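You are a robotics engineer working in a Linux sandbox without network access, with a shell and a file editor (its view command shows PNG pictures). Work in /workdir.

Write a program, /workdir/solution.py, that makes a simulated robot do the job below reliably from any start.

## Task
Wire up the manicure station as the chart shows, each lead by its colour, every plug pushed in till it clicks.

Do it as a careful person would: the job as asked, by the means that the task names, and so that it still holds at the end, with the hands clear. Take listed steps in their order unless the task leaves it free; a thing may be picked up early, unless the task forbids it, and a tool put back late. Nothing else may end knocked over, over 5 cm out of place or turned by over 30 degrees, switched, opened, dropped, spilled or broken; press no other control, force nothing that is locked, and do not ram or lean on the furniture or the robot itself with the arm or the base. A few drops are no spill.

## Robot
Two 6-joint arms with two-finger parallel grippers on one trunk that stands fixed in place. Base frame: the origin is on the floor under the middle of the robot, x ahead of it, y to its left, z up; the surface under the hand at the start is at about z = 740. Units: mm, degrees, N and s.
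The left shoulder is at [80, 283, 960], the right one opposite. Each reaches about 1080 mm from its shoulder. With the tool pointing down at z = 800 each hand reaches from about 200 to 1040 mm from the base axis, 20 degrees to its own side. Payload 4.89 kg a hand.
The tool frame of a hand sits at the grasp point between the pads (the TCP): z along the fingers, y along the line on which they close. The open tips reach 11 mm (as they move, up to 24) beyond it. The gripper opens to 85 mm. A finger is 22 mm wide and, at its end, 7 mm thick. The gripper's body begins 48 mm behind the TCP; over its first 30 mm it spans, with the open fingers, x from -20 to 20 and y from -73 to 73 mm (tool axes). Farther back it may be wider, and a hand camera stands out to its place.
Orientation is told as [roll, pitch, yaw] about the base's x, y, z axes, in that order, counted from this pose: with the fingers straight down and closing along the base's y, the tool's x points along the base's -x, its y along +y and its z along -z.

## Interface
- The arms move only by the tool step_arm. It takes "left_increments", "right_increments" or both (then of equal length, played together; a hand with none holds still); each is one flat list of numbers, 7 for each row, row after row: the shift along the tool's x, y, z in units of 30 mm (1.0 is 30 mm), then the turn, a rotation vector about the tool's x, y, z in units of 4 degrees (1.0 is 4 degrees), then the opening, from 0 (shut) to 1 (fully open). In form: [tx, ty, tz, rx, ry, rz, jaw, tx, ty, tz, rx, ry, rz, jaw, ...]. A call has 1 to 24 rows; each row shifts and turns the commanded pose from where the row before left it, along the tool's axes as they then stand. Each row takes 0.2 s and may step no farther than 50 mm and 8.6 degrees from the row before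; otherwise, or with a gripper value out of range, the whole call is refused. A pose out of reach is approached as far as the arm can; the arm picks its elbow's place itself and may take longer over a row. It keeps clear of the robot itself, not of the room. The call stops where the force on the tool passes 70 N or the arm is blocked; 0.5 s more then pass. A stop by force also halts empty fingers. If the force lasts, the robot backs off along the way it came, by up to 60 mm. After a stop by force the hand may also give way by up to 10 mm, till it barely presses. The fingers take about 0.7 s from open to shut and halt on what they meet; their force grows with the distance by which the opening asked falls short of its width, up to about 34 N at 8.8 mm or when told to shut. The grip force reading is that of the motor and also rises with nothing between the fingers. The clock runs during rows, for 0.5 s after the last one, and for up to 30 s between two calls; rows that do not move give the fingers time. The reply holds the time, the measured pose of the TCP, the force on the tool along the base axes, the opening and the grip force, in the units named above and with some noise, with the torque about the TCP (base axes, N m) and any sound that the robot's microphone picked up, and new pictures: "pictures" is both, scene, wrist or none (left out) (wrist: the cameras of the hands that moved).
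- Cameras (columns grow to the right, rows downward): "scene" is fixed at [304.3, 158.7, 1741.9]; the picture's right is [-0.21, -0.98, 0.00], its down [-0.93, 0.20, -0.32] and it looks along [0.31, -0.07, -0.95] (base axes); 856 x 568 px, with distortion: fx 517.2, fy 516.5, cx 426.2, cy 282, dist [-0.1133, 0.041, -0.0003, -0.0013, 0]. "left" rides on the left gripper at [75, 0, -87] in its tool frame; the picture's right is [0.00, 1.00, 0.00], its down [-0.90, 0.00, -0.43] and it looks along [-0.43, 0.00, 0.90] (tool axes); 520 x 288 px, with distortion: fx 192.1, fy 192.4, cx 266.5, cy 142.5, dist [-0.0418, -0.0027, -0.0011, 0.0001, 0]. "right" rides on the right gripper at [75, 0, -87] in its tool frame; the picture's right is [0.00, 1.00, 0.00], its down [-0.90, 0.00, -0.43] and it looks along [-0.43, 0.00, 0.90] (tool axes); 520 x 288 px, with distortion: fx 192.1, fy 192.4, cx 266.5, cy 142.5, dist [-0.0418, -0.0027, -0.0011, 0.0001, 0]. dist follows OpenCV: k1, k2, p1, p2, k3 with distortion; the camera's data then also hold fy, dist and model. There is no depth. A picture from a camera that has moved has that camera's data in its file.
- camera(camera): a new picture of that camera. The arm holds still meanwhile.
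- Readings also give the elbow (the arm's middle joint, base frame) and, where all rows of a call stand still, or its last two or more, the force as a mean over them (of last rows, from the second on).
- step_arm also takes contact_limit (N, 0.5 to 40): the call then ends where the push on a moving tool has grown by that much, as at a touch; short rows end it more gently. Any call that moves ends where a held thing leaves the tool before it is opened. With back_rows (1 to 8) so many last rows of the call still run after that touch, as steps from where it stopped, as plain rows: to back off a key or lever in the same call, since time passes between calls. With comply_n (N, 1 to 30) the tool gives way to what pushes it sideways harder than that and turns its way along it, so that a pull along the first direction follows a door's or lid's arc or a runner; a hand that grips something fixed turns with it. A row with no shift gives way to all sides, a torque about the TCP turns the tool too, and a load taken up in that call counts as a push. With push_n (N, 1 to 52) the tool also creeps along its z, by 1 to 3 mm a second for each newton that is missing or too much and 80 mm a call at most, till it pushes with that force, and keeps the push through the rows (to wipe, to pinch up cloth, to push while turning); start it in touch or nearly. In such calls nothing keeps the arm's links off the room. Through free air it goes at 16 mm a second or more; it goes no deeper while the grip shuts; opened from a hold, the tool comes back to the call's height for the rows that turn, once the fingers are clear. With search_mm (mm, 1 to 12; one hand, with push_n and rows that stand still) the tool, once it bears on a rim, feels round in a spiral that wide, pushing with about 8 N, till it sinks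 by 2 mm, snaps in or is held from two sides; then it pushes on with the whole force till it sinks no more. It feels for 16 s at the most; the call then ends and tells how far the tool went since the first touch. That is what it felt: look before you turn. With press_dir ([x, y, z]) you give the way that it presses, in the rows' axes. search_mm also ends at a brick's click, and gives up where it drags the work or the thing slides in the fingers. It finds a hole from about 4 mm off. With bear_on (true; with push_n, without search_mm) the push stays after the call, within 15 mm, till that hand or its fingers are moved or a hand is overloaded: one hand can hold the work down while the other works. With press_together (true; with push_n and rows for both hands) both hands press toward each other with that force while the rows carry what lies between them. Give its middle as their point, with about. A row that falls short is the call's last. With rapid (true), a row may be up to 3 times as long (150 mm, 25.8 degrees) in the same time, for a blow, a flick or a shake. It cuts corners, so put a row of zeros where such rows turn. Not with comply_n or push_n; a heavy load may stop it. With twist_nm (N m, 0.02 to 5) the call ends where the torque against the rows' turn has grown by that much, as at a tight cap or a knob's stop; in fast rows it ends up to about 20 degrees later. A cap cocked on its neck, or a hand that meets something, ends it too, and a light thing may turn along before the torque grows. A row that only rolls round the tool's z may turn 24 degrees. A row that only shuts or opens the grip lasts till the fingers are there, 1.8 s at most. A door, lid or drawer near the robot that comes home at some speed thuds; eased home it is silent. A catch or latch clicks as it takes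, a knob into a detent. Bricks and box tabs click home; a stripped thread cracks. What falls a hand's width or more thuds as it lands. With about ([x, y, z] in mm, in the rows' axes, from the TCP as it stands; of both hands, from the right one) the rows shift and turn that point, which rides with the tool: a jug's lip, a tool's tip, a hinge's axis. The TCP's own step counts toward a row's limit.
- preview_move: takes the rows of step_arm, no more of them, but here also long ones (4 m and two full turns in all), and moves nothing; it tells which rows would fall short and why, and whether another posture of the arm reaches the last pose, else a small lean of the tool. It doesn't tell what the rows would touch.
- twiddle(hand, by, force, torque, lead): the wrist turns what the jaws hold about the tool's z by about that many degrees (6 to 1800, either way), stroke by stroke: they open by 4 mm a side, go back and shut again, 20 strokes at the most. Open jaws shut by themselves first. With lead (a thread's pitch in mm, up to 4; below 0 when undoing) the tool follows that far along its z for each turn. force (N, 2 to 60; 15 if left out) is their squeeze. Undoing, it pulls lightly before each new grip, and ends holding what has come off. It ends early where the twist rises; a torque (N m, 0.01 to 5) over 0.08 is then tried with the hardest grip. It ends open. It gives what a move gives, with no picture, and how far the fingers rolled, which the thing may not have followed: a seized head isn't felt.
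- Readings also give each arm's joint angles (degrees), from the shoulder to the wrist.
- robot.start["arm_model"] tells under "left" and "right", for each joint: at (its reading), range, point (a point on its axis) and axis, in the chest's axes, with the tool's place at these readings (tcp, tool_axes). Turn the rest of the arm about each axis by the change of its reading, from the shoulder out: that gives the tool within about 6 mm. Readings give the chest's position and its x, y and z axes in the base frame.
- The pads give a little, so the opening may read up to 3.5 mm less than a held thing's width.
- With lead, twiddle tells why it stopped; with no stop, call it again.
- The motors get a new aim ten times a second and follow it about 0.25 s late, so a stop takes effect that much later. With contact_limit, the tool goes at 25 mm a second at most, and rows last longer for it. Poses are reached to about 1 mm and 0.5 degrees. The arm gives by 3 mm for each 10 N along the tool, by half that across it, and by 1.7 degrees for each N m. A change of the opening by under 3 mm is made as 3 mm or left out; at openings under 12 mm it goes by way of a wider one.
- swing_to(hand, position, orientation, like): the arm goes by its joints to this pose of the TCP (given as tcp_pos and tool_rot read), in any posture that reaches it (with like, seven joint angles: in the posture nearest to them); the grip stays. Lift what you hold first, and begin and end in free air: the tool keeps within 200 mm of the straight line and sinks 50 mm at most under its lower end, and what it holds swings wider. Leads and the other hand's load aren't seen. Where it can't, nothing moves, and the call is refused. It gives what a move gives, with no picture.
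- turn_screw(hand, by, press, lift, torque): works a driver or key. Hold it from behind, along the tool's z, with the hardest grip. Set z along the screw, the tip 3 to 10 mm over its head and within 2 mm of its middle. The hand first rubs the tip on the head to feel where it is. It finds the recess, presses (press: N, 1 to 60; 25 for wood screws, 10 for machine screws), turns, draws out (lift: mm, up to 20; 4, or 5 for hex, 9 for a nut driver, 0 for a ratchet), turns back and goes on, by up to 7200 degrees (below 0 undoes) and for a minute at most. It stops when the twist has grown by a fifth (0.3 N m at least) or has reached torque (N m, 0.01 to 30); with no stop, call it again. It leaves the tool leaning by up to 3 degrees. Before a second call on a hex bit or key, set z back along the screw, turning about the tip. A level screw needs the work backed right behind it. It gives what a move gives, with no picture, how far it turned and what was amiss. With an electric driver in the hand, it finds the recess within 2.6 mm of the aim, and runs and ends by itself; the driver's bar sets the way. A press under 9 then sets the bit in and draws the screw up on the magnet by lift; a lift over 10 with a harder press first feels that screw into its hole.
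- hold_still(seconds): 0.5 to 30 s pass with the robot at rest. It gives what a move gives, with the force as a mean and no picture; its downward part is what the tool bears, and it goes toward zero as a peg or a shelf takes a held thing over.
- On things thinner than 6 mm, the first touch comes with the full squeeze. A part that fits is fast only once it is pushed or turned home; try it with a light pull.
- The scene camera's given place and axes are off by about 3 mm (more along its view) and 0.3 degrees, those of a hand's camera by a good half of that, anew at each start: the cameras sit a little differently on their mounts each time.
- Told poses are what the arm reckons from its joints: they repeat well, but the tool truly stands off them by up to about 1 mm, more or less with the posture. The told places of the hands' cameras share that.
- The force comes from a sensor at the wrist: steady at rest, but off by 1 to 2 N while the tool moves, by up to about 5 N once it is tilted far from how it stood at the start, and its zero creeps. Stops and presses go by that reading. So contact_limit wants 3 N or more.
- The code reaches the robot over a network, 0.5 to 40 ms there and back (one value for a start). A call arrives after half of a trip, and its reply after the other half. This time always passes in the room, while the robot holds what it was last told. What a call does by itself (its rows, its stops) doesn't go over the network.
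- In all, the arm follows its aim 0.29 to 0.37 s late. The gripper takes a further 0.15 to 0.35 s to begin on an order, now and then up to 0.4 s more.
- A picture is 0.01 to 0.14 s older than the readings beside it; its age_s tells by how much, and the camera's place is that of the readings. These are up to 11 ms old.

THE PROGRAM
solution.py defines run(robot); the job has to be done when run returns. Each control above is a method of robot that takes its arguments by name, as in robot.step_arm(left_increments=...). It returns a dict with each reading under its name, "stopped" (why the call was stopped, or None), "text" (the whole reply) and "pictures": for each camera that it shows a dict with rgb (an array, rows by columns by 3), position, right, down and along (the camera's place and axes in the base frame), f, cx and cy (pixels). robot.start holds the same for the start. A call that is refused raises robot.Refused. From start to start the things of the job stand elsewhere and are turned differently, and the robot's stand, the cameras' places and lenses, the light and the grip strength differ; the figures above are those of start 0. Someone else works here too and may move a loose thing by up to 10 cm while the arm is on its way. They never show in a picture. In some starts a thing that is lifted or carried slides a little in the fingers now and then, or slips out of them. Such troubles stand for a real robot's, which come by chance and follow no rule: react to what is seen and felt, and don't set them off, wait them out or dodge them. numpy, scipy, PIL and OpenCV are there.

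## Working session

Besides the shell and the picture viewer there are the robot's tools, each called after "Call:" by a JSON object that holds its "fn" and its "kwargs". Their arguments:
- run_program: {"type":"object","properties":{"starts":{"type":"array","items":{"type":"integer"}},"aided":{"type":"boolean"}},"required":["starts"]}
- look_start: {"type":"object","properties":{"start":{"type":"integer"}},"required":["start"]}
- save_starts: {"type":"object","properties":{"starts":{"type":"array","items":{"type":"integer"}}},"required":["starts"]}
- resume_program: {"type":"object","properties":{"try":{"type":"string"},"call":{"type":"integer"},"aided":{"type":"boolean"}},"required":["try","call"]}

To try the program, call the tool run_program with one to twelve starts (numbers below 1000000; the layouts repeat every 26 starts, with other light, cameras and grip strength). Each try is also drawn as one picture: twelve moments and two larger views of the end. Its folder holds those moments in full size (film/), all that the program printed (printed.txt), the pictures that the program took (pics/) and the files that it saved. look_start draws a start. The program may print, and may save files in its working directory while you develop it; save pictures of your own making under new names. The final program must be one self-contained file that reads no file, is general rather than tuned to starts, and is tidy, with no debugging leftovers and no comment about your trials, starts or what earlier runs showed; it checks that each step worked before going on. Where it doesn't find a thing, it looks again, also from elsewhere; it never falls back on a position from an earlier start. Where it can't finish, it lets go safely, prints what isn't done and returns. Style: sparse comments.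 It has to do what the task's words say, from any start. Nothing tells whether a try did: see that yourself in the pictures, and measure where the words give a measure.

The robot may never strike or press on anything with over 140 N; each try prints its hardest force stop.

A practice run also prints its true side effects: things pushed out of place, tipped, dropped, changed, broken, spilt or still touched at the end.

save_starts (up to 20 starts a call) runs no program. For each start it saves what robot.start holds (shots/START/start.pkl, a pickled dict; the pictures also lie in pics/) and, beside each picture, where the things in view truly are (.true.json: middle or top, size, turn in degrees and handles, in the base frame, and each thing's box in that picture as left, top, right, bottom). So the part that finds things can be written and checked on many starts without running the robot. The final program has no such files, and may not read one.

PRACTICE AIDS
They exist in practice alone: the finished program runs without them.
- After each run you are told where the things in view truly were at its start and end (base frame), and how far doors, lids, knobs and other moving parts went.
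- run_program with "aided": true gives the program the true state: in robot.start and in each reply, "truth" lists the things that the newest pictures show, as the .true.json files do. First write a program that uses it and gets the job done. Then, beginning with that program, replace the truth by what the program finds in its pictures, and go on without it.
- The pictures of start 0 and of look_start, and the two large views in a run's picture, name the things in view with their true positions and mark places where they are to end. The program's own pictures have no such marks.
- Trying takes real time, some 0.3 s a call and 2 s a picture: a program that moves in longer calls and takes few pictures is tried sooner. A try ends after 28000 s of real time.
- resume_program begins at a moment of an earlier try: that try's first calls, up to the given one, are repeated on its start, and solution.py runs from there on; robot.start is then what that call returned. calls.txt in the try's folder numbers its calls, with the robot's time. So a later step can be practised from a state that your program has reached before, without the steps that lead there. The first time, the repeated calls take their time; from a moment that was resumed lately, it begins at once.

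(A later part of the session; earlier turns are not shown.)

```bash
cd /workdir && cat src/g_task.py | head -520
```

```text
End = namedtuple("End", "colour device label")
# The chart, in the order of work; each lead's left socket comes first.
WIRING = [End("blue", "drill unit", "PEDAL"), End("blue", "foot pedal", "SIGNAL"),
          End("green", "power hub", "SHAKER"), End("green", "polish shaker", "POWER"),
          End("red", "power hub", "DRILL"), End("red", "drill unit", "POWER"),
          End("yellow", "ring light", "POWER"), End("yellow", "power hub", "LIGHT"),
          End("purple", "curing lamp", "POWER"), End("purple", "power hub", "LAMP")]
# Where each lead waits, measured leftward from the hub, so that none that is wired before it comes to lie on it
LANES = {"purple": (315, 465), "yellow": (165, 315), "red": (15, 165), "blue": (-490, -250), "green": (-250, 15)}
# How far before the devices and to the left of a lead a hand goes to look for its plugs
LOOKOUTS = ((190, 0), (190, 140), (190, -140), (250, 280), (250, -280), (260, 0), (130, 70), (130, -70))
LAMP = "curing lamp"
ROOF = np.array([8.0, 16.0, 66.0])
ROOF_WIDTHS = (17, 28)
ROOF_OPENING = 36.0
STIFFNESS = 3.3
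CARRY_Z = TABLE + 60
MOST_ROUNDS = 80
MOST_SETBACKS = 24


class Station:
    def __init__(self, robot):
        self.robot = robot
        self.left, self.right = self.arms = Arm(robot, "left"), Arm(robot, "right")
        self.devices = {}
        self.surveyed = False
        self.rail = None
        self.done = set()
        self.stuck = set()
        self.awkward = set()
        self.setbacks = Counter()
        self.shunned = []
        self.whereabouts = {}
        self.relaid = Counter()
        self.in_vain = Counter()
        self.lamp_home = None

    def note(self, *words):
        pass

    @property
    def seated(self):
        return self.done | self.stuck

    def filled(self, name):
        return [end.label for end in self.seated if end.device == name]

    def socket(self, end):
        return Pose(self.devices[end.device].at([0, self.aside(end), SOCKET_Z - TABLE]), self.devices[end.device].yaw)

    @staticmethod
    def aside(end):
        return next(offset for offset, label in KINDS[end.device].sockets if label == end.label)

    def anchor(self, colour):
        return next((self.socket(end).place for end in self.seated if end.colour == colour), None)

    def arm_at(self, y):
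        return self.left if y > 40 else self.right

    def look_with_both(self, x, left_y, right_y):
        for arm in self.arms:
            arm.jaw = 1.0
        goals = {arm: (np.array([x, y, 960.0]), tool_for(0, 10)) for arm, y in zip(self.arms, (left_y, right_y))}
        if drive(goals, rest=1, pictures="wrist"):
            raise Setback("the arms were stopped on the way to their lookout")
        return [arm.view() for arm in self.arms]

    def survey(self):
        x = (600, 660, 560)[sum(self.setbacks.values()) % 3]
        shots = [(arm, arm.picture, arm.tcp, arm.tool, arm.opening)
                 for left_y, right_y in ((420, -60), (260, -220), (100, -380))
                 for arm, _ in zip(self.arms, self.look_with_both(x, left_y, right_y))]
        for arm in self.arms:
            arm.shift = camera_shift([View(*shot) for owner, *shot in shots if owner is arm])
        views = [View(*shot, arm.shift) for arm, *shot in shots]
        found = find_devices(views)
        if len(found) < len(KINDS):
            raise Setback("not in sight: " + ", ".join(name for name in KINDS if name not in found))
        for name, pose in found.items():
            fitted = fit_front(views, KINDS[name], self.filled(name), pose, reach=12)
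            self.devices[name] = fitted if fitted.score > 0.4 else pose
            self.note("device", name, self.devices[name])
        backs = [pose.place[0] + KINDS[name].width / 4 * abs(heading(pose.yaw)[1])
                 for name, pose in self.devices.items()]
        self.rail = self.rail or max(back for back in backs if back < np.median(backs) + 45) - 1
        self.surveyed = True
        self.note("rail", self.rail)

    def take_over(self, arm, place, tool):
        """Bring one open hand here while the other makes room."""
        other = self.right if arm is self.left else self.left
        arm.jaw = 1.0
        parked = np.array([540.0, 470.0 * other.outward, 1000.0])
        if drive({arm: (place, tool), other: (parked, tool_for(0, 10))}):
            raise Setback("the arms were stopped on their way")

    def before(self, name, back, aside, up):
        """A pose to look at a front from; behind the rail, that is through the gap beside the ring light."""
        pose = self.devices[name]
        place = pose.at([-back, aside, up])
        if name == LAMP and self.behind_rail(name):
            return np.array([place[0], self.devices["ring light"].place[1] + 160, place[2]]), tool_for(-25, 30)
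        return np.array([min(place[0], self.rail - back + 5), *place[1:]]), tool_for(pose.yaw, 30)

    def inspect(self, arm, name, aside=0.0):
        """Look down on a front from a safe height, and know it by its labels or by a plug that sits in it."""
        view = arm.look(*self.before(name, 60, aside, 140), jaw=1)
        reach = 24 if self.behind_rail(name) else 16
        fitted = fit_front([view], KINDS[name], self.filled(name), self.devices[name], reach)
        self.note("inspect", name, fitted)
        if fitted.score > 0.55:
            self.devices[name] = fitted
        elif all(self.gap(view, end) is None for end in self.seated if end.device == name):
            self.surveyed = False
            raise Setback(f"the {name} is not where it was")
        return view

    def approach(self, arm, name, aside=0.0):
        self.take_over(arm, *self.before(name, 90, aside, 180))
        return self.inspect(arm, name, aside)

    def behind_rail(self, name):
        return self.devices[name].place[0] > self.rail + 60

    def is_backed(self, name):
        pose = self.devices[name]
        return self.behind_rail(name) or (abs(pose.yaw) < 1.6 and pose.place[0] > self.rail - 3)

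    def back_against_rail(self, arm, name):
        """Push a device home with the shut fingers, so that it cannot give way to a plug."""
        middle = -32 if name == LAMP else 0
        height = 47 if self.filled(name) else 25
        tool = tool_for(0)
        nose = tool @ [-PAD_HALF, 0, SHUT_REACH]
        for attempt in range(3):
            if self.is_backed(name):
                return
            pose = self.devices[name]
            aside = middle or np.sign(pose.yaw) * KINDS[name].width / 4 * (attempt > 0)
            start = pose.at([0, aside, height]) - nose
            settled = Pose(np.array([self.rail, pose.at([100, 0, 0])[1], TABLE]), 0.0)
            arm.travel(start + [-15, 0, 60], tool, jaw=0)
            arm.travel(start + [-6, 0, 0], rest=2)
            zero = arm.force
            arm.move(settled.at([3, aside, height]) - nose, step=4, contact_limit=35)
            while (zero - arm.force)[0] < 24 and arm.aim[0] + nose[0] < self.rail + 20:
                if arm.move(arm.aim + [3, 0, 0]):
                    break
            self.note("pushed", name, arm.tcp + nose, arm.force - zero)
            settled.place[0] = arm.tcp[0] + nose[0]
            arm.move(arm.aim + [-22, 0, 3])
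            arm.move(arm.aim + UP * 50)
            self.devices[name] = settled
            self.inspect(arm, name, middle)
            if self.devices[name].place[0] > self.rail + 3:
                self.rail = self.devices[name].place[0]

    def carry_lamp(self, goal):
        """Take the lamp by its roof, with the wrist turned over and the hand level, and lift it across the rail."""
        arm, lamp = self.left, self.devices[LAMP]
        free_air = np.array([self.rail - 230, lamp.place[1] + 20, TABLE + 260])
        start = lamp.at(ROOF)
        passage = max(start[1], goal.at(ROOF)[1])

        def hover_to(place):
            legs = ((arm.aim[0], passage), (place[0], passage), place[:2])
            return not any(arm.move(np.array([*leg, start[2] + 35]), step=10, contact_limit=6) for leg in legs)

        def set_down(pose):
            arm.move(pose.at(ROOF) + UP * 4, level_tool(pose.yaw, 3), step=3)
            held = arm.holds(*ROOF_WIDTHS)
            arm.move(jaw=ROOF_OPENING / FULL_OPENING)
            arm.move(pose.at(ROOF), level_tool(pose.yaw, 10), step=2)
            self.note("put", held, arm.force, arm.tcp - pose.at(ROOF))
            return held

        self.take_over(arm, free_air, tool_for(0, 0))
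        upright, self.surveyed = arm.joints, False
        arm.swing(free_air + [80, 0, 0], (80, 0, -90), upright[:4] + [upright[4] - 90, -90, 90])
        try:
            arm.travel(lamp.at(ROOF + [-130, 0, 40]), level_tool(lamp.yaw, 10), jaw=ROOF_OPENING / FULL_OPENING)
            arm.settle(lamp.at(ROOF + [-50, 0, 6]))
            arm.move(start, step=4, contact_limit=4)
            arm.move(jaw=0)
            self.note("roof", arm.opening, arm.force, arm.tcp - start)
            if not arm.holds(*ROOF_WIDTHS) or np.linalg.norm(arm.tcp - start) > 7:
                raise Setback("the fingers missed the lamp's roof")
            arm.move(start + UP * 35, level_tool(goal.yaw, 0), step=5)
            if not hover_to(goal.at(ROOF)):
                hover_to(start)
                set_down(lamp)
                raise Setback("something is in the lamp's way")
            if not set_down(goal):
                raise Setback("the lamp has slid out of the fingers")
            self.devices[LAMP], self.surveyed = goal, True
        finally:
            arm.move(jaw=ROOF_OPENING / FULL_OPENING)
            arm.move(arm.aim - arm.aim_tool[:, 2] * 60, step=10)
            arm.move(arm.aim + [-60, 0, 60])
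            arm.move(free_air + [80, 0, 0], level_tool(0, 10))
            arm.swing(free_air, (0, 0, 0), upright)

    def fetch_lamp(self):
        """Behind the rail nothing backs the lamp, so it is wired in front of it and put back afterwards."""
        self.surveyed = False
        self.approach(self.left, LAMP)
        lamp, ring_y = self.devices[LAMP], self.devices["ring light"].place[1]
        room_for_plug = np.clip(ring_y + 112 - lamp.place[1], 0, 35)
        self.lamp_home = self.lamp_home or Pose(lamp.place + [3, room_for_plug, 0], lamp.yaw)
        self.carry_lamp(Pose(np.array([self.rail - 20, ring_y + 140, TABLE]), 0.0))

    def square_devices(self):
        wanted = {end.device for end in WIRING if end not in self.done}
        if LAMP in wanted and self.behind_rail(LAMP):
            self.fetch_lamp()
        for name, pose in self.devices.items():
            if name in wanted and not self.is_backed(name):
                arm = self.arm_at(pose.place[1])
                self.approach(arm, name)
                self.back_against_rail(arm, name)
                arm.travel(arm.aim + [-30, 0, 50])

    def plugs_in(self, views, colour, xs, ys):
        seated = [self.socket(end).at([-BODY_HALF - 8 * (end in self.stuck), 0, 0])
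                  for end in self.seated if end.colour == colour]

        def is_seated(plug):
            return any(np.linalg.norm(view.project(plug.place) - view.project(place))
                       < 13 * view.focal[0] / np.linalg.norm(place - view.position)
                       for view in views for place in seated)

        plugs = find_plugs(views, colour, (xs[0], min(xs[1], self.rail + 5)), ys)
        return [plug for plug in plugs if not is_seated(plug)][:2 - len(seated)]

    def last_seen(self, colour):
        middle, anchor = self.whereabouts[colour], self.anchor(colour)
        return middle if anchor is None else np.clip(middle, anchor[1] - 250, anchor[1] + 250)

    def look_down(self, arm, back, y):
        self.take_over(arm, np.array([self.rail - back, y, TABLE + 190]), tool_for(0, 10))
        return arm.look()

    def search(self, colour, count):
        """Look for a lead's loose plugs from one place after another, till all are in plain sight."""
        middle, views = self.last_seen(colour), []
        for back, aside in LOOKOUTS:
            views.append(self.look_down(self.arm_at(middle + aside), back, middle + aside))
            plugs = self.plugs_in(views, colour, (self.rail - 360, self.rail + 5), (middle - 500, middle + 500))
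            self.note("loose", colour, plugs)
            if sum(plug.score > 0.7 - 0.04 * len(views) for plug in plugs) == count:
                break
        return plugs

    def next_lead(self):
        """The lead whose turn it is; one that keeps failing waits for the others."""
        colours = [end.colour for end in WIRING if end not in self.seated]
        return min(colours, key=lambda colour: self.setbacks[colour] // 8)

    def choose(self, plugs, ends):
        """A plug and its socket. The one that moves away from its mate goes first, so the cable makes no loop."""
        if len(plugs) == 1:
            return plugs[0], min(ends, key=lambda end: np.linalg.norm(self.socket(end).place - plugs[0].place))
        leftward = sum(heading(plug.yaw + 90) for plug in plugs) + [0, 0.3, 0]
        plugs = sorted(plugs, key=lambda plug: -plug.at([-30, 0, 0]) @ leftward)
        outward = [side * (self.socket(end).place[1] - plug.place[1]) for side, plug, end in zip((1, -1), plugs, ends)]
        return plugs[np.argmax(outward)], ends[np.argmax(outward)]

    def examine(self, arm, colour, plug):
        """Look at a plug from close by, following it if it has moved."""
        for _ in range(3):
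            yaw = np.clip(plug.yaw, -60, 60)
            place = tcp_for(plug.place, yaw) + UP * 80 - heading(yaw) * 10
            while not hand_fits(self.devices, place, tool_for(yaw), 60):
                place = place + [-10, 0, 0]
            view = arm.look(place, tool_for(yaw), jaw=0.7)
            near = self.plugs_in([view], colour, *(plug.place[:2, None] + [-130, 130]))
            seen = min(near, key=lambda other: np.linalg.norm(other.place - plug.place), default=None)
            self.note("close", colour, seen)
            if seen is None or np.linalg.norm(seen.place - plug.place) > 40:
                break
            if np.linalg.norm(seen.place - plug.place) < 15 and abs(np.clip(seen.yaw, -60, 60) - yaw) < 25:
                return view, seen
            plug = seen
        raise Setback(f"the {colour} plug is not where it was")

    def clutter(self, view, colour, plug, steps):
        return Clutter(view, colour, plug, {end.colour for end in self.seated}, self.rail, steps)

    def take(self, arm, grip):
        """Lower the fingers round a lead and shut them; returns how much higher than meant they stand."""
        arm.travel(grip.tcp + UP * 55, grip.tool, grip.opening / FULL_OPENING)
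        arm.settle(grip.tcp + UP * 18)
        stopped = arm.move(arm.aim - UP * 18, step=3, contact_limit=5)
        raised = arm.tcp[2] - grip.tcp[2]
        self.note("down", grip.opening, arm.tcp - grip.tcp, arm.force)
        if stopped and min(raised, arm.tcp[2] - TABLE - SHUT_REACH) > 3:
            raise Setback("something lies under the fingers")
        arm.move(jaw=0)
        self.note("shut", arm.opening)
        if not arm.holds(*grip.widths):
            raise Setback("the fingers missed the lead")
        return raised

    def stray_lead(self):
        """A wholly loose lead that lies outside its lane, if there is one; those with an empty lane come first."""
        hub = self.devices["power hub"].place[1]
        views = self.look_with_both(self.rail - 210, hub + 240, hub - 200)
        plane = lattice(self.rail + np.arange(-310, -10, 2), hub + np.arange(-680, 610, 2), CABLE_Z)[:, :, 0]
        spreads = {colour: plane[plan_map(views, [view.leads[colour] for view in views], plane) > 0.45, 1] - hub
                   for colour in LANES}
        strays = {}
        for colour, lane in LANES.items():
            right, left = np.percentile(spreads[colour] if len(spreads[colour]) > 50 else lane, (3, 97))
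            self.whereabouts[colour] = hub + (left + right) / 2
            self.note("lane", colour, round(right), round(left), len(spreads[colour]))
            if self.anchor(colour) is None and self.relaid[colour] < 4 and not lane[0] < right < left < lane[1]:
                others = np.concatenate([spread for other, spread in spreads.items() if other != colour])
                strays[colour] = np.sum(np.abs(others - np.mean(lane)) < 55) // 30
        return min(strays, key=strays.get, default=None)

    def tries_at(self, grip):
        return sum(np.linalg.norm(place - grip.tcp) < 12 for place in self.shunned)

    def middle_grip(self, view, colour, plugs):
        choices = []
        for plug in plugs:
            clutter = self.clutter(view, colour, fit_plug(view, colour, plug), 40)
            for grip, _, length, cost in clutter.cable_grips(self.devices):
                if length > CABLE_LENGTH / 2 - 30:
                    choices.append((cost + abs(length - CABLE_LENGTH / 2 - 24) + 40 * self.tries_at(grip), grip))
        return min(choices, key=lambda choice: choice[0])[1] if choices else None

    def lane(self, colour):
        return self.devices["power hub"].place[1] + np.mean(LANES[colour])

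    def relay(self, colour, plugs):
        middle = np.mean([plug.at([-110, 0, 0]) for plug in plugs], 0)
        arm = self.arm_at((middle[1] + self.lane(colour)) / 2)
        self.take_over(arm, np.array([min(middle[0], self.rail - 150), middle[1], TABLE + 150]), tool_for(0, 0))
        grip = self.middle_grip(arm.look(), colour, plugs)
        if grip is None:
            return self.rescue(colour)
        self.lay_out(arm, colour, grip, plugs)

    def lay_out(self, arm, colour, grip, plugs):
        """Lift a lead by its middle till it hangs free, and lay it in its lane with the plugs toward the devices."""
        self.note("relay", colour, grip.tcp, round(grip.yaw))
        self.shunned.append(grip.tcp)
        across = tool_for(np.copysign(90, grip.yaw), 0)
        ground = np.array([self.rail - 80, self.lane(colour), TABLE + SHUT_REACH])
        between = np.mean([plug.place for plug in plugs], 0)
        between = np.array([min(between[0], self.rail - 100), between[1], ground[2]])
        with self.handling(arm):
            self.take(arm, grip)
            for share, height in ((0.25, 120), (1, 270)):
                arm.travel(grip.tcp + share * (between - grip.tcp) + UP * height, step=20)
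            arm.travel(ground + [-20, 0, 270], across, step=20, rest=5)
            for back, height in ((0, 225), (50, 185), (110, 125), (160, 60), (200, 4)):
                arm.travel(ground + [-back, 0, height], step=12)

    def draw_out(self, arm, end, plug, body_grip):
        """Slide a crowded plug over the table to a bare place."""
        aside = (0, -90, 90)[self.setbacks[end.colour] % 3]
        view = arm.look(np.array([self.rail - 200, plug.place[1] + aside, TABLE + 130]), tool_for(0, 0), jaw=1)
        clutter = self.clutter(view, end.colour, plug, 40)
        plan = plan_draw(clutter, body_grip, self.devices, self.anchor(end.colour), self.shunned)
        if plan is None:
            return self.rescue(end.colour)
        self.in_vain[end.colour] += 1
        self.drag(arm, end.colour, *plan, 5)

    def rescue(self, colour):
        """Take a lead that lies badly by a part that is flat on the table, and lay it out or pull it into the open."""
        self.in_vain[colour] = 0
        y, anchor, edge = self.last_seen(colour), self.anchor(colour), self.rail - TABLE_DEPTH
        views = [self.look_down(self.arm_at(y), back, y + aside) for back, aside in ((180, -80), (240, 0), (180, 80))]
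        plane = lattice(np.arange(edge, self.rail - 10, 2), y + np.arange(-300, 301, 2), CABLE_Z)[:, :, 0]
        grips = [(grip, cost + 100 * self.tries_at(grip)) for grip, cost in heap_grips(views, colour, plane)]
        plugs = self.plugs_in(views, colour, (edge - 20, self.rail), (y - 300, y + 300)) if anchor is None else []
        self.note("rescue", colour, len(grips), plugs)
        if grip := hanging_grip(grips, plugs, self.devices):
            return self.lay_out(self.hover(grip, self.lane(colour)), colour, grip, plugs)
        goal = np.clip(self.lane(colour), y - 80, y + 80) if anchor is None else anchor[1]
        plan = plan_tug(grips, np.array([self.rail - 150, goal, TABLE]), edge, self.devices, anchor)
        if plan is None:
            raise Setback(f"there is no room to take the {colour} lead")
        self.drag(self.hover(plan[0], goal), colour, *plan, 25)
        self.whereabouts[colour] = goal

    def hover(self, grip, goal):
        """Bring over a grip the hand that suits the way from there to this side of the table."""
        arm = self.arm_at((grip.tcp[1] + goal) / 2)
        self.take_over(arm, np.array([min(grip.tcp[0], self.rail - 100), grip.tcp[1], TABLE + 150]), grip.tool)
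        return arm

    def drag(self, arm, colour, grip, release, height):
        self.note("draw", colour, grip.tcp, round(grip.yaw), release.tcp, round(release.yaw), grip.opening)
        self.shunned.append(grip.tcp)
        with self.handling(arm):
            self.take(arm, grip)
            arm.move(arm.aim + UP * height)
            if arm.move(release.tcp + UP * height, release.tool, step=5, contact_limit=3.5):
                arm.move(arm.aim + (grip.tcp - arm.aim) * 8 / np.linalg.norm(grip.tcp - arm.aim))
                raise Setback(f"the {colour} lead is caught")
            self.lay_down(arm)

    def carry(self, arm, end, plug):
        socket, pin = self.socket(end), PINS[end.colour]
        body = np.array([*plug.place[:2], CARRY_Z])
        arm.travel(tcp_for(body, plug.yaw), step=15)
        body[0] = min(body[0], self.rail - BODY_HALF - pin - (22 if abs(plug.yaw) < 50 else 110))
        arm.travel(tcp_for(body, plug.yaw), step=15)
        if abs(plug.yaw) >= 50:
            arm.travel(tcp_for(body, 0), tool_for(0))
        above = socket.at([-BODY_HALF - pin - 22, 0, CARRY_Z - SOCKET_Z])
        arm.travel(tcp_for(above, socket.yaw), tool_for(socket.yaw), step=20)

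    def push(self, arm, end, home, most):
        """Push a plug on in short steps, then ease off; tells if it clicked, and how far short of home it came."""
        axis = heading(self.socket(end).yaw)
        arm.move(rest=2)
        zero, arm.heard = arm.force, ""
        step = axis * 9
        for _ in range(24):
            stopped = arm.move(arm.aim + step, step=2.5)
            load = arm.force - zero
            push, short = -load @ axis, (home - arm.tcp) @ axis
            self.note("push", frame(self.socket(end).yaw) @ (arm.tcp - home), frame(self.socket(end).yaw) @ load, arm.heard)
            if "snap" in arm.heard or stopped or push > most or short < -12:
                break
            step = axis * np.clip((home - arm.aim) @ axis, 2.5, 9 if push < 10 else 4) + 0.15 * (load + push * axis)
        arm.move(arm.aim - axis * max(push - 2, 0) / STIFFNESS)
        return "snap" in arm.heard, short

    def plug_in(self, arm, end, plug, grip):
        socket, pin = self.socket(end), PINS[end.colour]
        axis = heading(socket.yaw)
        with self.handling(arm):
            raised = self.take(arm, grip)
            self.carry(arm, end, plug)
            home = tcp_for(socket.at([-BODY_HALF, 0, raised]), socket.yaw)
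            view = arm.look(home - axis * (pin + 22), step=5, contact_limit=8)
            meant = Pose(arm.tcp - tcp_for(UP * raised, socket.yaw), socket.yaw)
            if not arm.holds(*BODY_WIDTHS) or match_held_plug(view, end.colour, meant) < 0.6:
                raise Setback(f"the {end.colour} plug has slid in the fingers")
            for lift in (0, -3, 3):
                arm.settle(home + UP * lift - axis * (pin + 5))
                clicked, short = self.push(arm, end, home + UP * lift, 38)
                if clicked or -12 < short < pin - 3.5:
                    (self.done if clicked else self.stuck).add(end)
                    self.in_vain[end.colour] = 0
                    return
                arm.move(home + UP * lift - axis * (pin + 5), step=4)
            arm.move(arm.aim - axis * 25)
            raise Setback(f"the {end.colour} plug missed the {end.device}'s socket")

    def lay_down(self, arm):
        if arm.jaw == 0 and arm.holds(0.5, 19):
            arm.move(np.array([*arm.aim[:2], TABLE + SHUT_REACH + 3]), step=5, contact_limit=6)

    @contextmanager
    def handling(self, arm):
        """Whatever happens within, the hand lets go and comes up afterwards; after a setback it first puts down."""
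        try:
            yield
        except Setback:
            self.lay_down(arm)
            raise
        finally:
            arm.move(jaw=min(arm.opening + 11, 30) / FULL_OPENING if arm.jaw < 0.1 else arm.jaw)
            arm.move(arm.aim + UP * 30, step=15)
            arm.move(np.array([min(arm.aim[0], self.rail - 70), arm.aim[1], max(arm.aim[2], TABLE + 150)]), step=30)

    def connect(self, plug, end):
        self.note("job", plug, *end)
        arm = self.arm_at((plug.place[1] + 2 * self.socket(end).place[1]) / 3)
        self.approach(arm, end.device, self.aside(end))
        self.back_against_rail(arm, end.device)
        view, plug = self.examine(arm, end.colour, plug)
        clutter = self.clutter(view, end.colour, plug, 12)
        grip = clutter.body_grip(self.devices)
        if grip and clutter.lifts_clear() and end not in self.awkward:
            self.awkward.add(end)
            self.plug_in(arm, end, plug, grip)
        else:
            grip = None if end in self.awkward else grip
            self.awkward.discard(end)
            self.draw_out(arm, end, plug, grip)

    def advance(self, colour, stray):
        """One step with a lead: bring it to its lane, set it straight, or plug one of its ends in."""
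        ends = [end for end in WIRING if end.colour == colour and end not in self.seated]
        plugs = self.search(colour, len(ends)) if self.in_vain[colour] < 4 else []
        untidy = len(ends) == 2 and not lies_neatly(plugs) and self.relaid[colour] < 7
        self.relaid[colour] += stray or untidy
        if stray and plugs:
            self.relay(colour, plugs)
        elif untidy or not plugs:
            self.rescue(colour)
        else:
            self.connect(*self.choose(plugs, ends))

    def gap(self, view, end):
        """How far a plug stands out of its socket; None if there is none in it."""
        gap, aside, match = fit_seated_plug(view, end.colour, self.socket(end))
        self.note("gap", *end, round(gap, 1), round(aside, 1), round(match, 2))
        if match < 0.6 or abs(aside) > 12:
            return None
        if abs(aside) > 3:
            # The plug marks its socket better than a faint label does.
            self.devices[end.device].place = self.devices[end.device].at([0, aside, 0])
        return gap

    def press_home(self, end):
        """Push a plug that sticks in its socket from behind, with the fingers shut round its sleeve."""
        arm = self.arm_at(self.socket(end).place[1])
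        self.approach(arm, end.device, self.aside(end))
        self.back_against_rail(arm, end.device)
```

```bash
cd /workdir && sed -n 520,600p src/g_task.py; cat src/z_debug.py; cat src/z_exp.py
```

```text
        self.back_against_rail(arm, end.device)
        gap = self.gap(self.inspect(arm, end.device, self.aside(end)), end)
        if gap is None:
            return self.stuck.remove(end)
        socket = self.socket(end)
        home = tcp_for(socket.at([-2 * BODY_HALF - 7.5, 0, -3]), socket.yaw)
        start = home - heading(socket.yaw) * (gap + 5)
        arm.travel(start + UP * 45, tool_for(socket.yaw), 18 / FULL_OPENING)
        with self.handling(arm):
            if arm.move(start, step=4, contact_limit=5):
                raise Setback("something lies under the fingers")
            arm.move(jaw=7 / FULL_OPENING)
            clicked, _ = self.push(arm, end, home, 52)
        if not clicked:
            # A jammed plug looks almost like a latched one, so a silent plug counts as home only after three presses.
            gap = self.gap(self.inspect(arm, end.device, self.aside(end)), end)
            if gap is None or gap > 3 or self.setbacks[end] < 2:
                raise Setback(f"the {end.colour} plug does not click into the {end.device}")
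        self.stuck.remove(end)
        self.done.add(end)

    def verify(self):
        """Look at every socket once more, and take those off the list whose plug has come out."""
        for name in KINDS:
            ends = [end for end in WIRING if end.device == name]
            middle = np.mean([self.aside(end) for end in ends])
            view = self.approach(self.arm_at(self.devices[name].place[1]), name, middle)
            for end in ends:
                gap = self.gap(view, end)
                if gap is None or gap > (8 if self.behind_rail(name) else 5):
                    self.done.remove(end)
                    self.stuck.add(end)
                    self.surveyed &= not self.behind_rail(name)

    def work(self):
        for _ in range(MOST_ROUNDS):
            subject = None
            try:
                if not self.surveyed:
                    self.survey()
                    self.square_devices()
                stuck = [end for end in WIRING if end in self.stuck and self.setbacks[end] < 5]
                if len(self.done) == len(WIRING):
                    self.verify()
                    if self.stuck:
                        continue
                    if not self.lamp_home or self.behind_rail(LAMP) or self.setbacks[LAMP] > 1:
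                        return
                    subject = LAMP
                    self.carry_lamp(self.lamp_home)
                elif stuck:
                    subject = stuck[0]
                    self.press_home(subject)
                elif len(self.seated) < len(WIRING):
                    subject = self.next_lead()
                    stray = self.stray_lead() if self.anchor(subject) is None else None
                    subject = stray or subject
                    self.advance(subject, stray is not None)
                else:
                    return
            except (Setback, ValueError, cv2.error) as setback:
                print("Setback:", setback)
                self.note("SETBACK", setback)
                self.setbacks[subject] += 1
                self.in_vain[subject] += 2
                if sum(self.setbacks.values()) >= MOST_SETBACKS:
                    return


def run(robot):
    station = Station(robot)
    station.work()
    drive({arm: (np.array([540.0, 300.0 * arm.outward, 1000.0]), tool_for(0, 10)) for arm in station.arms})
    for end in WIRING:
        if end not in station.done:
            print(f"Not done: the {end.colour} lead to {end.label} on the {end.device}")
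    if station.lamp_home and not station.behind_rail(LAMP):
        print("Not done: putting the curing lamp back behind the rail")
import pickle as _pk, time as _time, traceback as _tb
np.set_printoptions(precision=1, suppress=True)
_LOG = open("log.txt", "w"); _N = [0, 0.0]; _C = Counter(); _T0 = _time.time()
Pose.__repr__ = lambda p: f"<{p.place[0]:.1f},{p.place[1]:.1f} {p.yaw:.1f} s{p.score:.2f}>"
def _note(self, *w):
    print(f"[{_N[0]} t{_N[1]:.0f}]", *w, file=_LOG, flush=True)
    _C[w[0]] += 1
Station.note = _note
_view = Arm.view
def _v(self):
    v = _view(self); pic = self.picture
    if pic: _pk.dump(({k: x for k, x in pic.items()}, self.tcp, self.tool, self.opening, self.shift), open(f"v{_N[0]:03d}_{self.side}.pkl", "wb"))
    return v
Arm.view = _v
class _Robot:
    def __init__(s, r): s._r = r
    def __getattr__(s, k):
        f = getattr(s._r, k)
        if k in ("start", "Refused"): return f
        def g(**kw):
            _N[0] += 1; o = f(**kw); _N[1] = o.get("time", _N[1])
            if o.get("stopped"): _note(None, "stopped", o["stopped"][:110])
            if o.get("heard"): _note(None, "heard", o["heard"])
            if o.get("truth"): _pk.dump(o["truth"], open(f"t{_N[0]:03d}.pkl", "wb"))
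            return o
        return g
_run = run
def run(robot):
    try: _run(_Robot(robot))
    except Exception: _tb.print_exc(); print(_tb.format_exc(), file=_LOG, flush=True)
    print("setbacks", _C["SETBACK"], "draws", _C["draw"], "calls", _N[0], "sim", _N[1], "real", round(_time.time() - _T0))
# Practice only: mess the leads up on purpose before the real work begins.
_work = Station.work
def _mess(self):
    rng = np.random.default_rng(int(abs(self.left.tcp[0] * 977 + self.right.picture["f"] * 1e4)) % 2**31)
    self.survey(); self.square_devices()
    for colour in rng.permutation(list(LANES))[:4]:
        colour = str(colour)
        try:
            self.stray_lead()
            plugs = self.search(colour, 2)
            if not plugs: continue
            middle = np.mean([plug.at([-110, 0, 0]) for plug in plugs], 0)
            arm = self.arm_at(middle[1])
            self.take_over(arm, np.array([min(middle[0], self.rail - 150), middle[1], TABLE + 150]), tool_for(0, 0))
            grip = self.middle_grip(arm.look(), colour, plugs)
            if grip is None: continue
            way = heading(rng.choice([0, 30, -30, 70, -70, 90, -90, 180]))
            goal = np.array([self.rail - rng.uniform(60, 150), middle[1] + rng.uniform(-90, 90), TABLE + SHUT_REACH])
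            if way[0] < -0.5: goal[0] = self.rail - 200
            length = rng.uniform(20, 150)
            first = goal - way * length
            first[0] = np.clip(first[0], self.rail - 230, self.rail - 40)
            with self.handling(arm):
                self.take(arm, grip)
                arm.travel(grip.tcp + UP * 120, step=20)
                arm.travel(first + UP * 260, tool_for(rng.uniform(-90, 90), 0), step=20, rest=3)
                arm.travel(first + UP * 220, step=12)
                arm.travel(goal + UP * rng.uniform(70, 110), step=12)
        except Setback as e:
            self.note("mess failed", e)
    self.stray_lead()
    self.note("MESSED")
    _work(self)
Station.work = _mess
```

```bash
cd /workdir && cat src/d_plugs.py src/e_arm.py
```

```text
PLUG_HALF = 6.5
BODY_HALF = 14.0
PLUG_Z = TABLE + PLUG_HALF
CABLE_Z = TABLE + 2.0
PINS = {"purple": 10.0, "yellow": 10.0, "green": 10.0, "red": 10.0, "blue": 30.0}
BODY = np.vstack([corners((-x, x), (-y, y), (-z, z))
                  for x, y, z in ((14, 4.8, 4.8), (12.3, 6.5, 4.8), (12.3, 4.8, 6.5))])
SLEEVE = np.vstack([corners((-BODY_HALF,), (-3, 3), (-3, 3)), corners((-BODY_HALF - 11,), (-2, 2), (-2, 2))])
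TAIL = np.vstack([SLEEVE, corners((-BODY_HALF - 19,), (-2, 2), (-3, 1))])


def distance_outside(pixels, outline):
    """Signed distance from each pixel to the convex hull of the outline's points."""
    hull = outline[cv2.convexHull(outline.astype(np.float32), returnPoints=False)[:, 0]]
    edges = np.roll(hull, -1, 0) - hull
    normals = np.stack([edges[:, 1], -edges[:, 0]], 1) / (np.linalg.norm(edges, axis=1, keepdims=True) + 1e-9)
    return (pixels @ normals.T - (hull * normals).sum(1)).max(-1)


class Silhouette:
    """One lead's colour in one picture, within a margin round the pose that its plug is thought to have."""

    def __init__(self, view, colour, pose, margin, held=False):
        self.view = view
        own = view.leads[colour]
        pixels = np.indices(own.shape)[::-1].transpose(1, 2, 0).astype(float)
        outline = view.project(pose.at(np.vstack([BODY, SLEEVE])))
        scale = view.focal[0] / max((pose.place - view.position) @ view.axes[2], 1.0)
        near = (distance_outside(pixels, outline) < margin * scale + 1) & (held | (view.clear > 0))
        near &= ~ndimage.binary_dilation(view.other_leads(colour) > np.maximum(own, 0.4))
        near &= distance_outside(pixels, view.project(pose.at(corners((-BODY_HALF - 10, -60), (-7, 7), (-7, 3))))) > 0
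        level = np.percentile(own[near], 93) if near.any() else 1.0
        self.pixels = pixels[near]
        self.values = np.clip((own[near] / max(level, 0.5) - 0.15) / 0.7, 0, 1)
        self.area = self.values.sum()

    def misfit(self, to_world):
        outside = np.minimum(*(distance_outside(self.pixels, self.view.project(to_world(part)))
                               for part in (BODY, SLEEVE)))
        return np.clip(0.5 - outside / 3, 0, 1) - self.values


def minimise(misfit, start):
    """Least squares in millimetres and degrees, with slopes taken over a fifth of one."""
    def slopes(values):
        return np.stack([misfit(values + step) - misfit(values - step) for step in 0.1 * np.eye(len(start))], 1) / 0.2

    return optimize.least_squares(misfit, np.array(start, float), slopes, max_nfev=20, xtol=1e-5, ftol=1e-4)


def plug_candidates(view, colour, place):
    """Poses near a place at which a plug's body, its tail and the bare table round them suit the picture."""
    reach, size = 16, 38
    plane = place + lattice(*[np.arange(-reach - size, reach + size + 1)] * 2, 0)[:, :, 0]
    known = view.sample(view.clear * (view.other_leads(colour) < np.maximum(view.leads[colour], 0.4)), plane)
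    own = view.sample(view.leads[colour], plane) * known
    own = np.clip(own / max(np.percentile(own, 99), 0.5), 0, 1) - 0.4 * known
    cells = lattice(*[np.arange(-size, size + 1)] * 2, 0)[:, :, 0, :2]
    slant = np.vstack([np.eye(2), (place - view.position)[:2] / (view.position[2] - place[2])])
    scores = []
    for yaw in range(0, 360, 10):
        body, tail = (distance_outside(cells, part @ frame(yaw) @ slant) for part in (BODY, TAIL))
        parts = (body < 0, (tail < 0) & (body > 2), (body > 1) & (body < 5) & (tail > 3))
        pattern = sum(weight * part / max(part.sum(), 1) for weight, part in zip((1, 0.4, -0.7), parts))
        scores.append(cv2.matchTemplate(own.astype(np.float32), pattern.astype(np.float32), cv2.TM_CCORR))
    scores = np.array(scores)
    best = ndimage.maximum_filter(scores, (9, 15, 15), mode=("wrap", "nearest", "nearest"))
    peaks = sorted(np.argwhere((scores == best) & (scores > 0.3)), key=lambda peak: -scores[tuple(peak)])
    poses = [Pose(place + [i - reach, j - reach, 0], wrap(10.0 * k), float(scores[k, i, j])) for k, i, j in peaks[:4]]
    for pose in poses:
        pose.score += 0.3 * (np.mean([step.score for step in trace_cable(view, colour, pose, 10)]) - 0.7)
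    return poses


def fit_plug(view, colour, guess):
    """Fit a plug lying on the table; its pose is the middle of its body and the way its pin points."""
    shape = Silhouette(view, colour, guess, 4)
    if shape.area < 10:
        return Pose(guess.place, guess.yaw)
    fit = minimise(lambda values: shape.misfit(Pose(np.array([*values[:2], PLUG_Z]), values[2]).at),
                   [*guess.place[:2], guess.yaw])
    match = 1 - 2 * fit.cost / shape.area
    return Pose(np.array([*fit.x[:2], PLUG_Z]), wrap(fit.x[2]), (match + guess.score) / 2)


def best_view(views, place):
    box = place + corners((-25, 0, 25), (-25, 0, 25), 0)
    return max(views, key=lambda view: view.sample(view.clear, box).mean()
               - np.linalg.norm(place - view.position) / 1000)


def find_plugs(views, colour, xs, ys):
    """The plugs of a colour that lie on the table between these bounds, best first."""
    plane = lattice(np.arange(*xs, 2.0), np.arange(*ys, 2.0), PLUG_Z)[:, :, 0]
    mass = cv2.GaussianBlur(plan_map(views, [view.leads[colour] for view in views], plane), (0, 0), 2.5)
    peaks = np.argwhere((mass == ndimage.maximum_filter(mass, 9)) & (mass > 0.33))
    candidates = []
    for peak in sorted(peaks, key=lambda peak: -mass[tuple(peak)])[:6]:
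        view = best_view(views, plane[tuple(peak)])
        candidates += [(pose, view) for pose in plug_candidates(view, colour, plane[tuple(peak)])]
    found = []
    for guess, view in sorted(candidates, key=lambda candidate: -candidate[0].score):
        if not any(overlap(guess, other) for other in found):
            found.append(fit_plug(view, colour, guess))
    return sorted((plug for plug in found if plug.score > 0.5), key=lambda plug: -plug.score)


def overlap(plug, other):
    ahead, aside, _ = other.local(plug.at(corners(np.arange(-12, 13, 3), (-4, 0, 4), 0))).T
    return ((ahead < BODY_HALF) & (ahead > -BODY_HALF - 8) & (np.abs(aside) < PLUG_HALF + 1)).mean() > 0.2


def pitched(points, angle):
    return np.asarray(points) @ Rotation.from_euler("y", -angle, degrees=True).as_matrix().T


def match_held_plug(view, colour, meant):
    """How well the picture shows a plug in the fingers, in about the pose that it is meant to have."""
    shape = Silhouette(view, colour, meant, 10, held=True)
    if shape.area < 100:
        return 0.0

    def misfit(guess):
        ahead, up, pitch, aside = guess
        outline = shape.misfit(lambda part: meant.at(pitched(part, pitch) + [ahead, aside, up]))
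        return np.append(outline, guess * [0.25, 0.5, 0.12, 0.5])

    return 1 - 2 * minimise(misfit, np.zeros(4)).cost / shape.area


def fit_seated_plug(view, colour, socket):
    """The gap between a socket and the body of the plug in it, how far to its left that plug is, and the match."""
    shape = Silhouette(view, colour, Pose(socket.at([-BODY_HALF - 3, 0, 0]), socket.yaw), 11)
    if shape.area < 15:
        return 0.0, 0.0, 0.0

    def misfit(guess):
        gap, aside = guess
        return np.append(shape.misfit(lambda part: socket.at(part + [-BODY_HALF - gap, aside, 0])), guess * 0.2)

    fit = minimise(misfit, np.zeros(2))
    return *fit.x, 1 - 2 * fit.cost / shape.area


def trace_cable(view, colour, plug, length=18):
    """Poses along the cable behind a plug, each heading toward the plug. It may run under other cables."""
    place, yaw = plug.at([-BODY_HALF - 10, 0, -2]), plug.yaw
    turns = np.arange(-24, 25, 3)
    own = view.leads[colour] * view.clear
    likely = np.maximum(own, 0.4 * view.any_lead * view.clear)
    trace = []
    for _ in range(length):
        lines = np.array([place - np.outer(np.arange(2, 16, 2), heading(yaw + turn)) for turn in turns])
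        best = np.argmax(view.sample(likely, lines).mean(1) - 0.003 * np.abs(turns))
        yaw += turns[best]
        place = place - 6 * heading(yaw)
        place[2] = max(place[2] - 0.5, CABLE_Z)
        trace.append(Pose(place, wrap(yaw), float(view.sample(own, lines[best]).mean())))
    return trace
class Setback(Exception):
    """A step did not work as meant."""


class Arm:
    def __init__(self, robot, side):
        self.robot, self.side = robot, side
        self.outward = 1 if side == "left" else -1
        self.shift = np.zeros(3)
        self.heard = ""
        self.read(robot.start)
        self.aim, self.aim_tool, self.jaw = self.tcp, self.tool, min(self.opening / FULL_OPENING, 1.0)

    def read(self, reply):
        self.tcp = np.array(reply[self.side + "_tcp_pos"], float)
        self.tool = orientation(*reply[self.side + "_tool_rot"])
        self.force = np.array(reply[self.side + "_wrist_force"], float)
        self.opening = reply[self.side + "_grip_width"]
        self.joints = list(reply[self.side + "_joint angles"])
        self.heard += str(reply.get("heard") or "")
        self.picture = (reply.get("pictures") or {}).get(self.side)

    def rows_needed(self, place, tool, step):
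        turn = Rotation.from_matrix(self.aim_tool.T @ tool).magnitude()
        return max(1, int(np.ceil(max(np.linalg.norm(place - self.aim) / step, np.degrees(turn) / 8))))

    def rows_to(self, place, tool, count):
        """Rows that lead straight from the commanded pose to this one, which becomes the commanded pose."""
        turn = Rotation.from_matrix(self.aim_tool.T @ tool).as_rotvec() / count
        rows = []
        for i in range(count):
            axes = self.aim_tool @ Rotation.from_rotvec(turn * i).as_matrix()
            rows.append([*(axes.T @ (place - self.aim) / count / 30), *(np.degrees(turn) / 4), self.jaw])
        self.aim, self.aim_tool = np.array(place, float), tool
        return rows

    def move(self, place=None, tool=None, jaw=None, **options):
        if jaw is not None:
            self.jaw = float(jaw)
        goal = (self.aim if place is None else place, self.aim_tool if tool is None else tool)
        return drive({self: goal}, **options)

    def travel(self, place=None, tool=None, jaw=None, **options):
        """A move through free air, which has to arrive."""
        place, tool = self.aim if place is None else place, self.aim_tool if tool is None else tool
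        for slack in (1.6, 2.5, 4.0):
            stopped = self.move(place, tool, jaw, **options)
            if stopped:
                raise Setback(f"the {self.side} arm was stopped: {stopped}")
            turn = np.degrees(Rotation.from_matrix(self.tool.T @ tool).magnitude())
            if max(np.linalg.norm(self.tcp - place), 1.5 * turn) < slack:
                return
            self.aim, self.aim_tool = self.tcp, self.tool
        raise Setback(f"the {self.side} arm does not reach its aim")

    def settle(self, place, tool=None):
        self.travel(place, tool)
        for _ in range(2):
            if np.linalg.norm(place - self.tcp) > 0.7:
                self.move(self.aim + 0.8 * (place - self.tcp))

    def swing(self, place, angles, like):
        """Go by the joints to a pose, in the posture nearest to these joint angles."""
        try:
            reply = self.robot.swing_to(hand=self.side, position=[float(x) for x in place],
                                        orientation=[float(x) for x in angles], like=like)
        except self.robot.Refused as refusal:
            raise Setback(f"the {self.side} arm cannot swing round: {refusal}") from None
        self.read(reply)
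        self.aim, self.aim_tool = self.tcp, self.tool
        if reply["stopped"]:
            raise Setback(f"the {self.side} arm was stopped: {reply['stopped']}")

    def holds(self, low, high):
        return low < self.opening < high

    def look(self, place=None, tool=None, jaw=None, **options):
        self.travel(place, tool, jaw, rest=1, pictures="wrist", **options)
        return self.view()

    def view(self):
        picture = self.picture or self.robot.camera(camera=self.side)["pictures"][self.side]
        return View(picture, self.tcp, self.tool, self.opening, self.shift)


def drive(goals, step=45.0, rest=0, pictures=None, **options):
    """Move one arm or both in straight lines; returns why the move was stopped, if it was."""
    robot = next(iter(goals)).robot
    count = max(arm.rows_needed(*goal, step) for arm, goal in goals.items())
    rows = {arm: arm.rows_to(*goal, count) + [[0] * 6 + [arm.jaw]] * rest for arm, goal in goals.items()}
    for first in range(0, count + rest, 24):
        call = {arm.side + "_increments": [float(x) for row in rows[arm][first:first + 24] for x in row]
                for arm in goals}
        if pictures and first + 24 >= count + rest:
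            call["pictures"] = pictures
        try:
            reply = robot.step_arm(**call, **options)
        except robot.Refused as refusal:
            reply = dict(robot.hold_still(seconds=0.5), stopped=str(refusal))
        for arm in goals:
            arm.read(reply)
            if reply["stopped"]:
                arm.aim, arm.aim_tool = arm.tcp, arm.tool
        if reply["stopped"]:
            return reply["stopped"]
    return None
```

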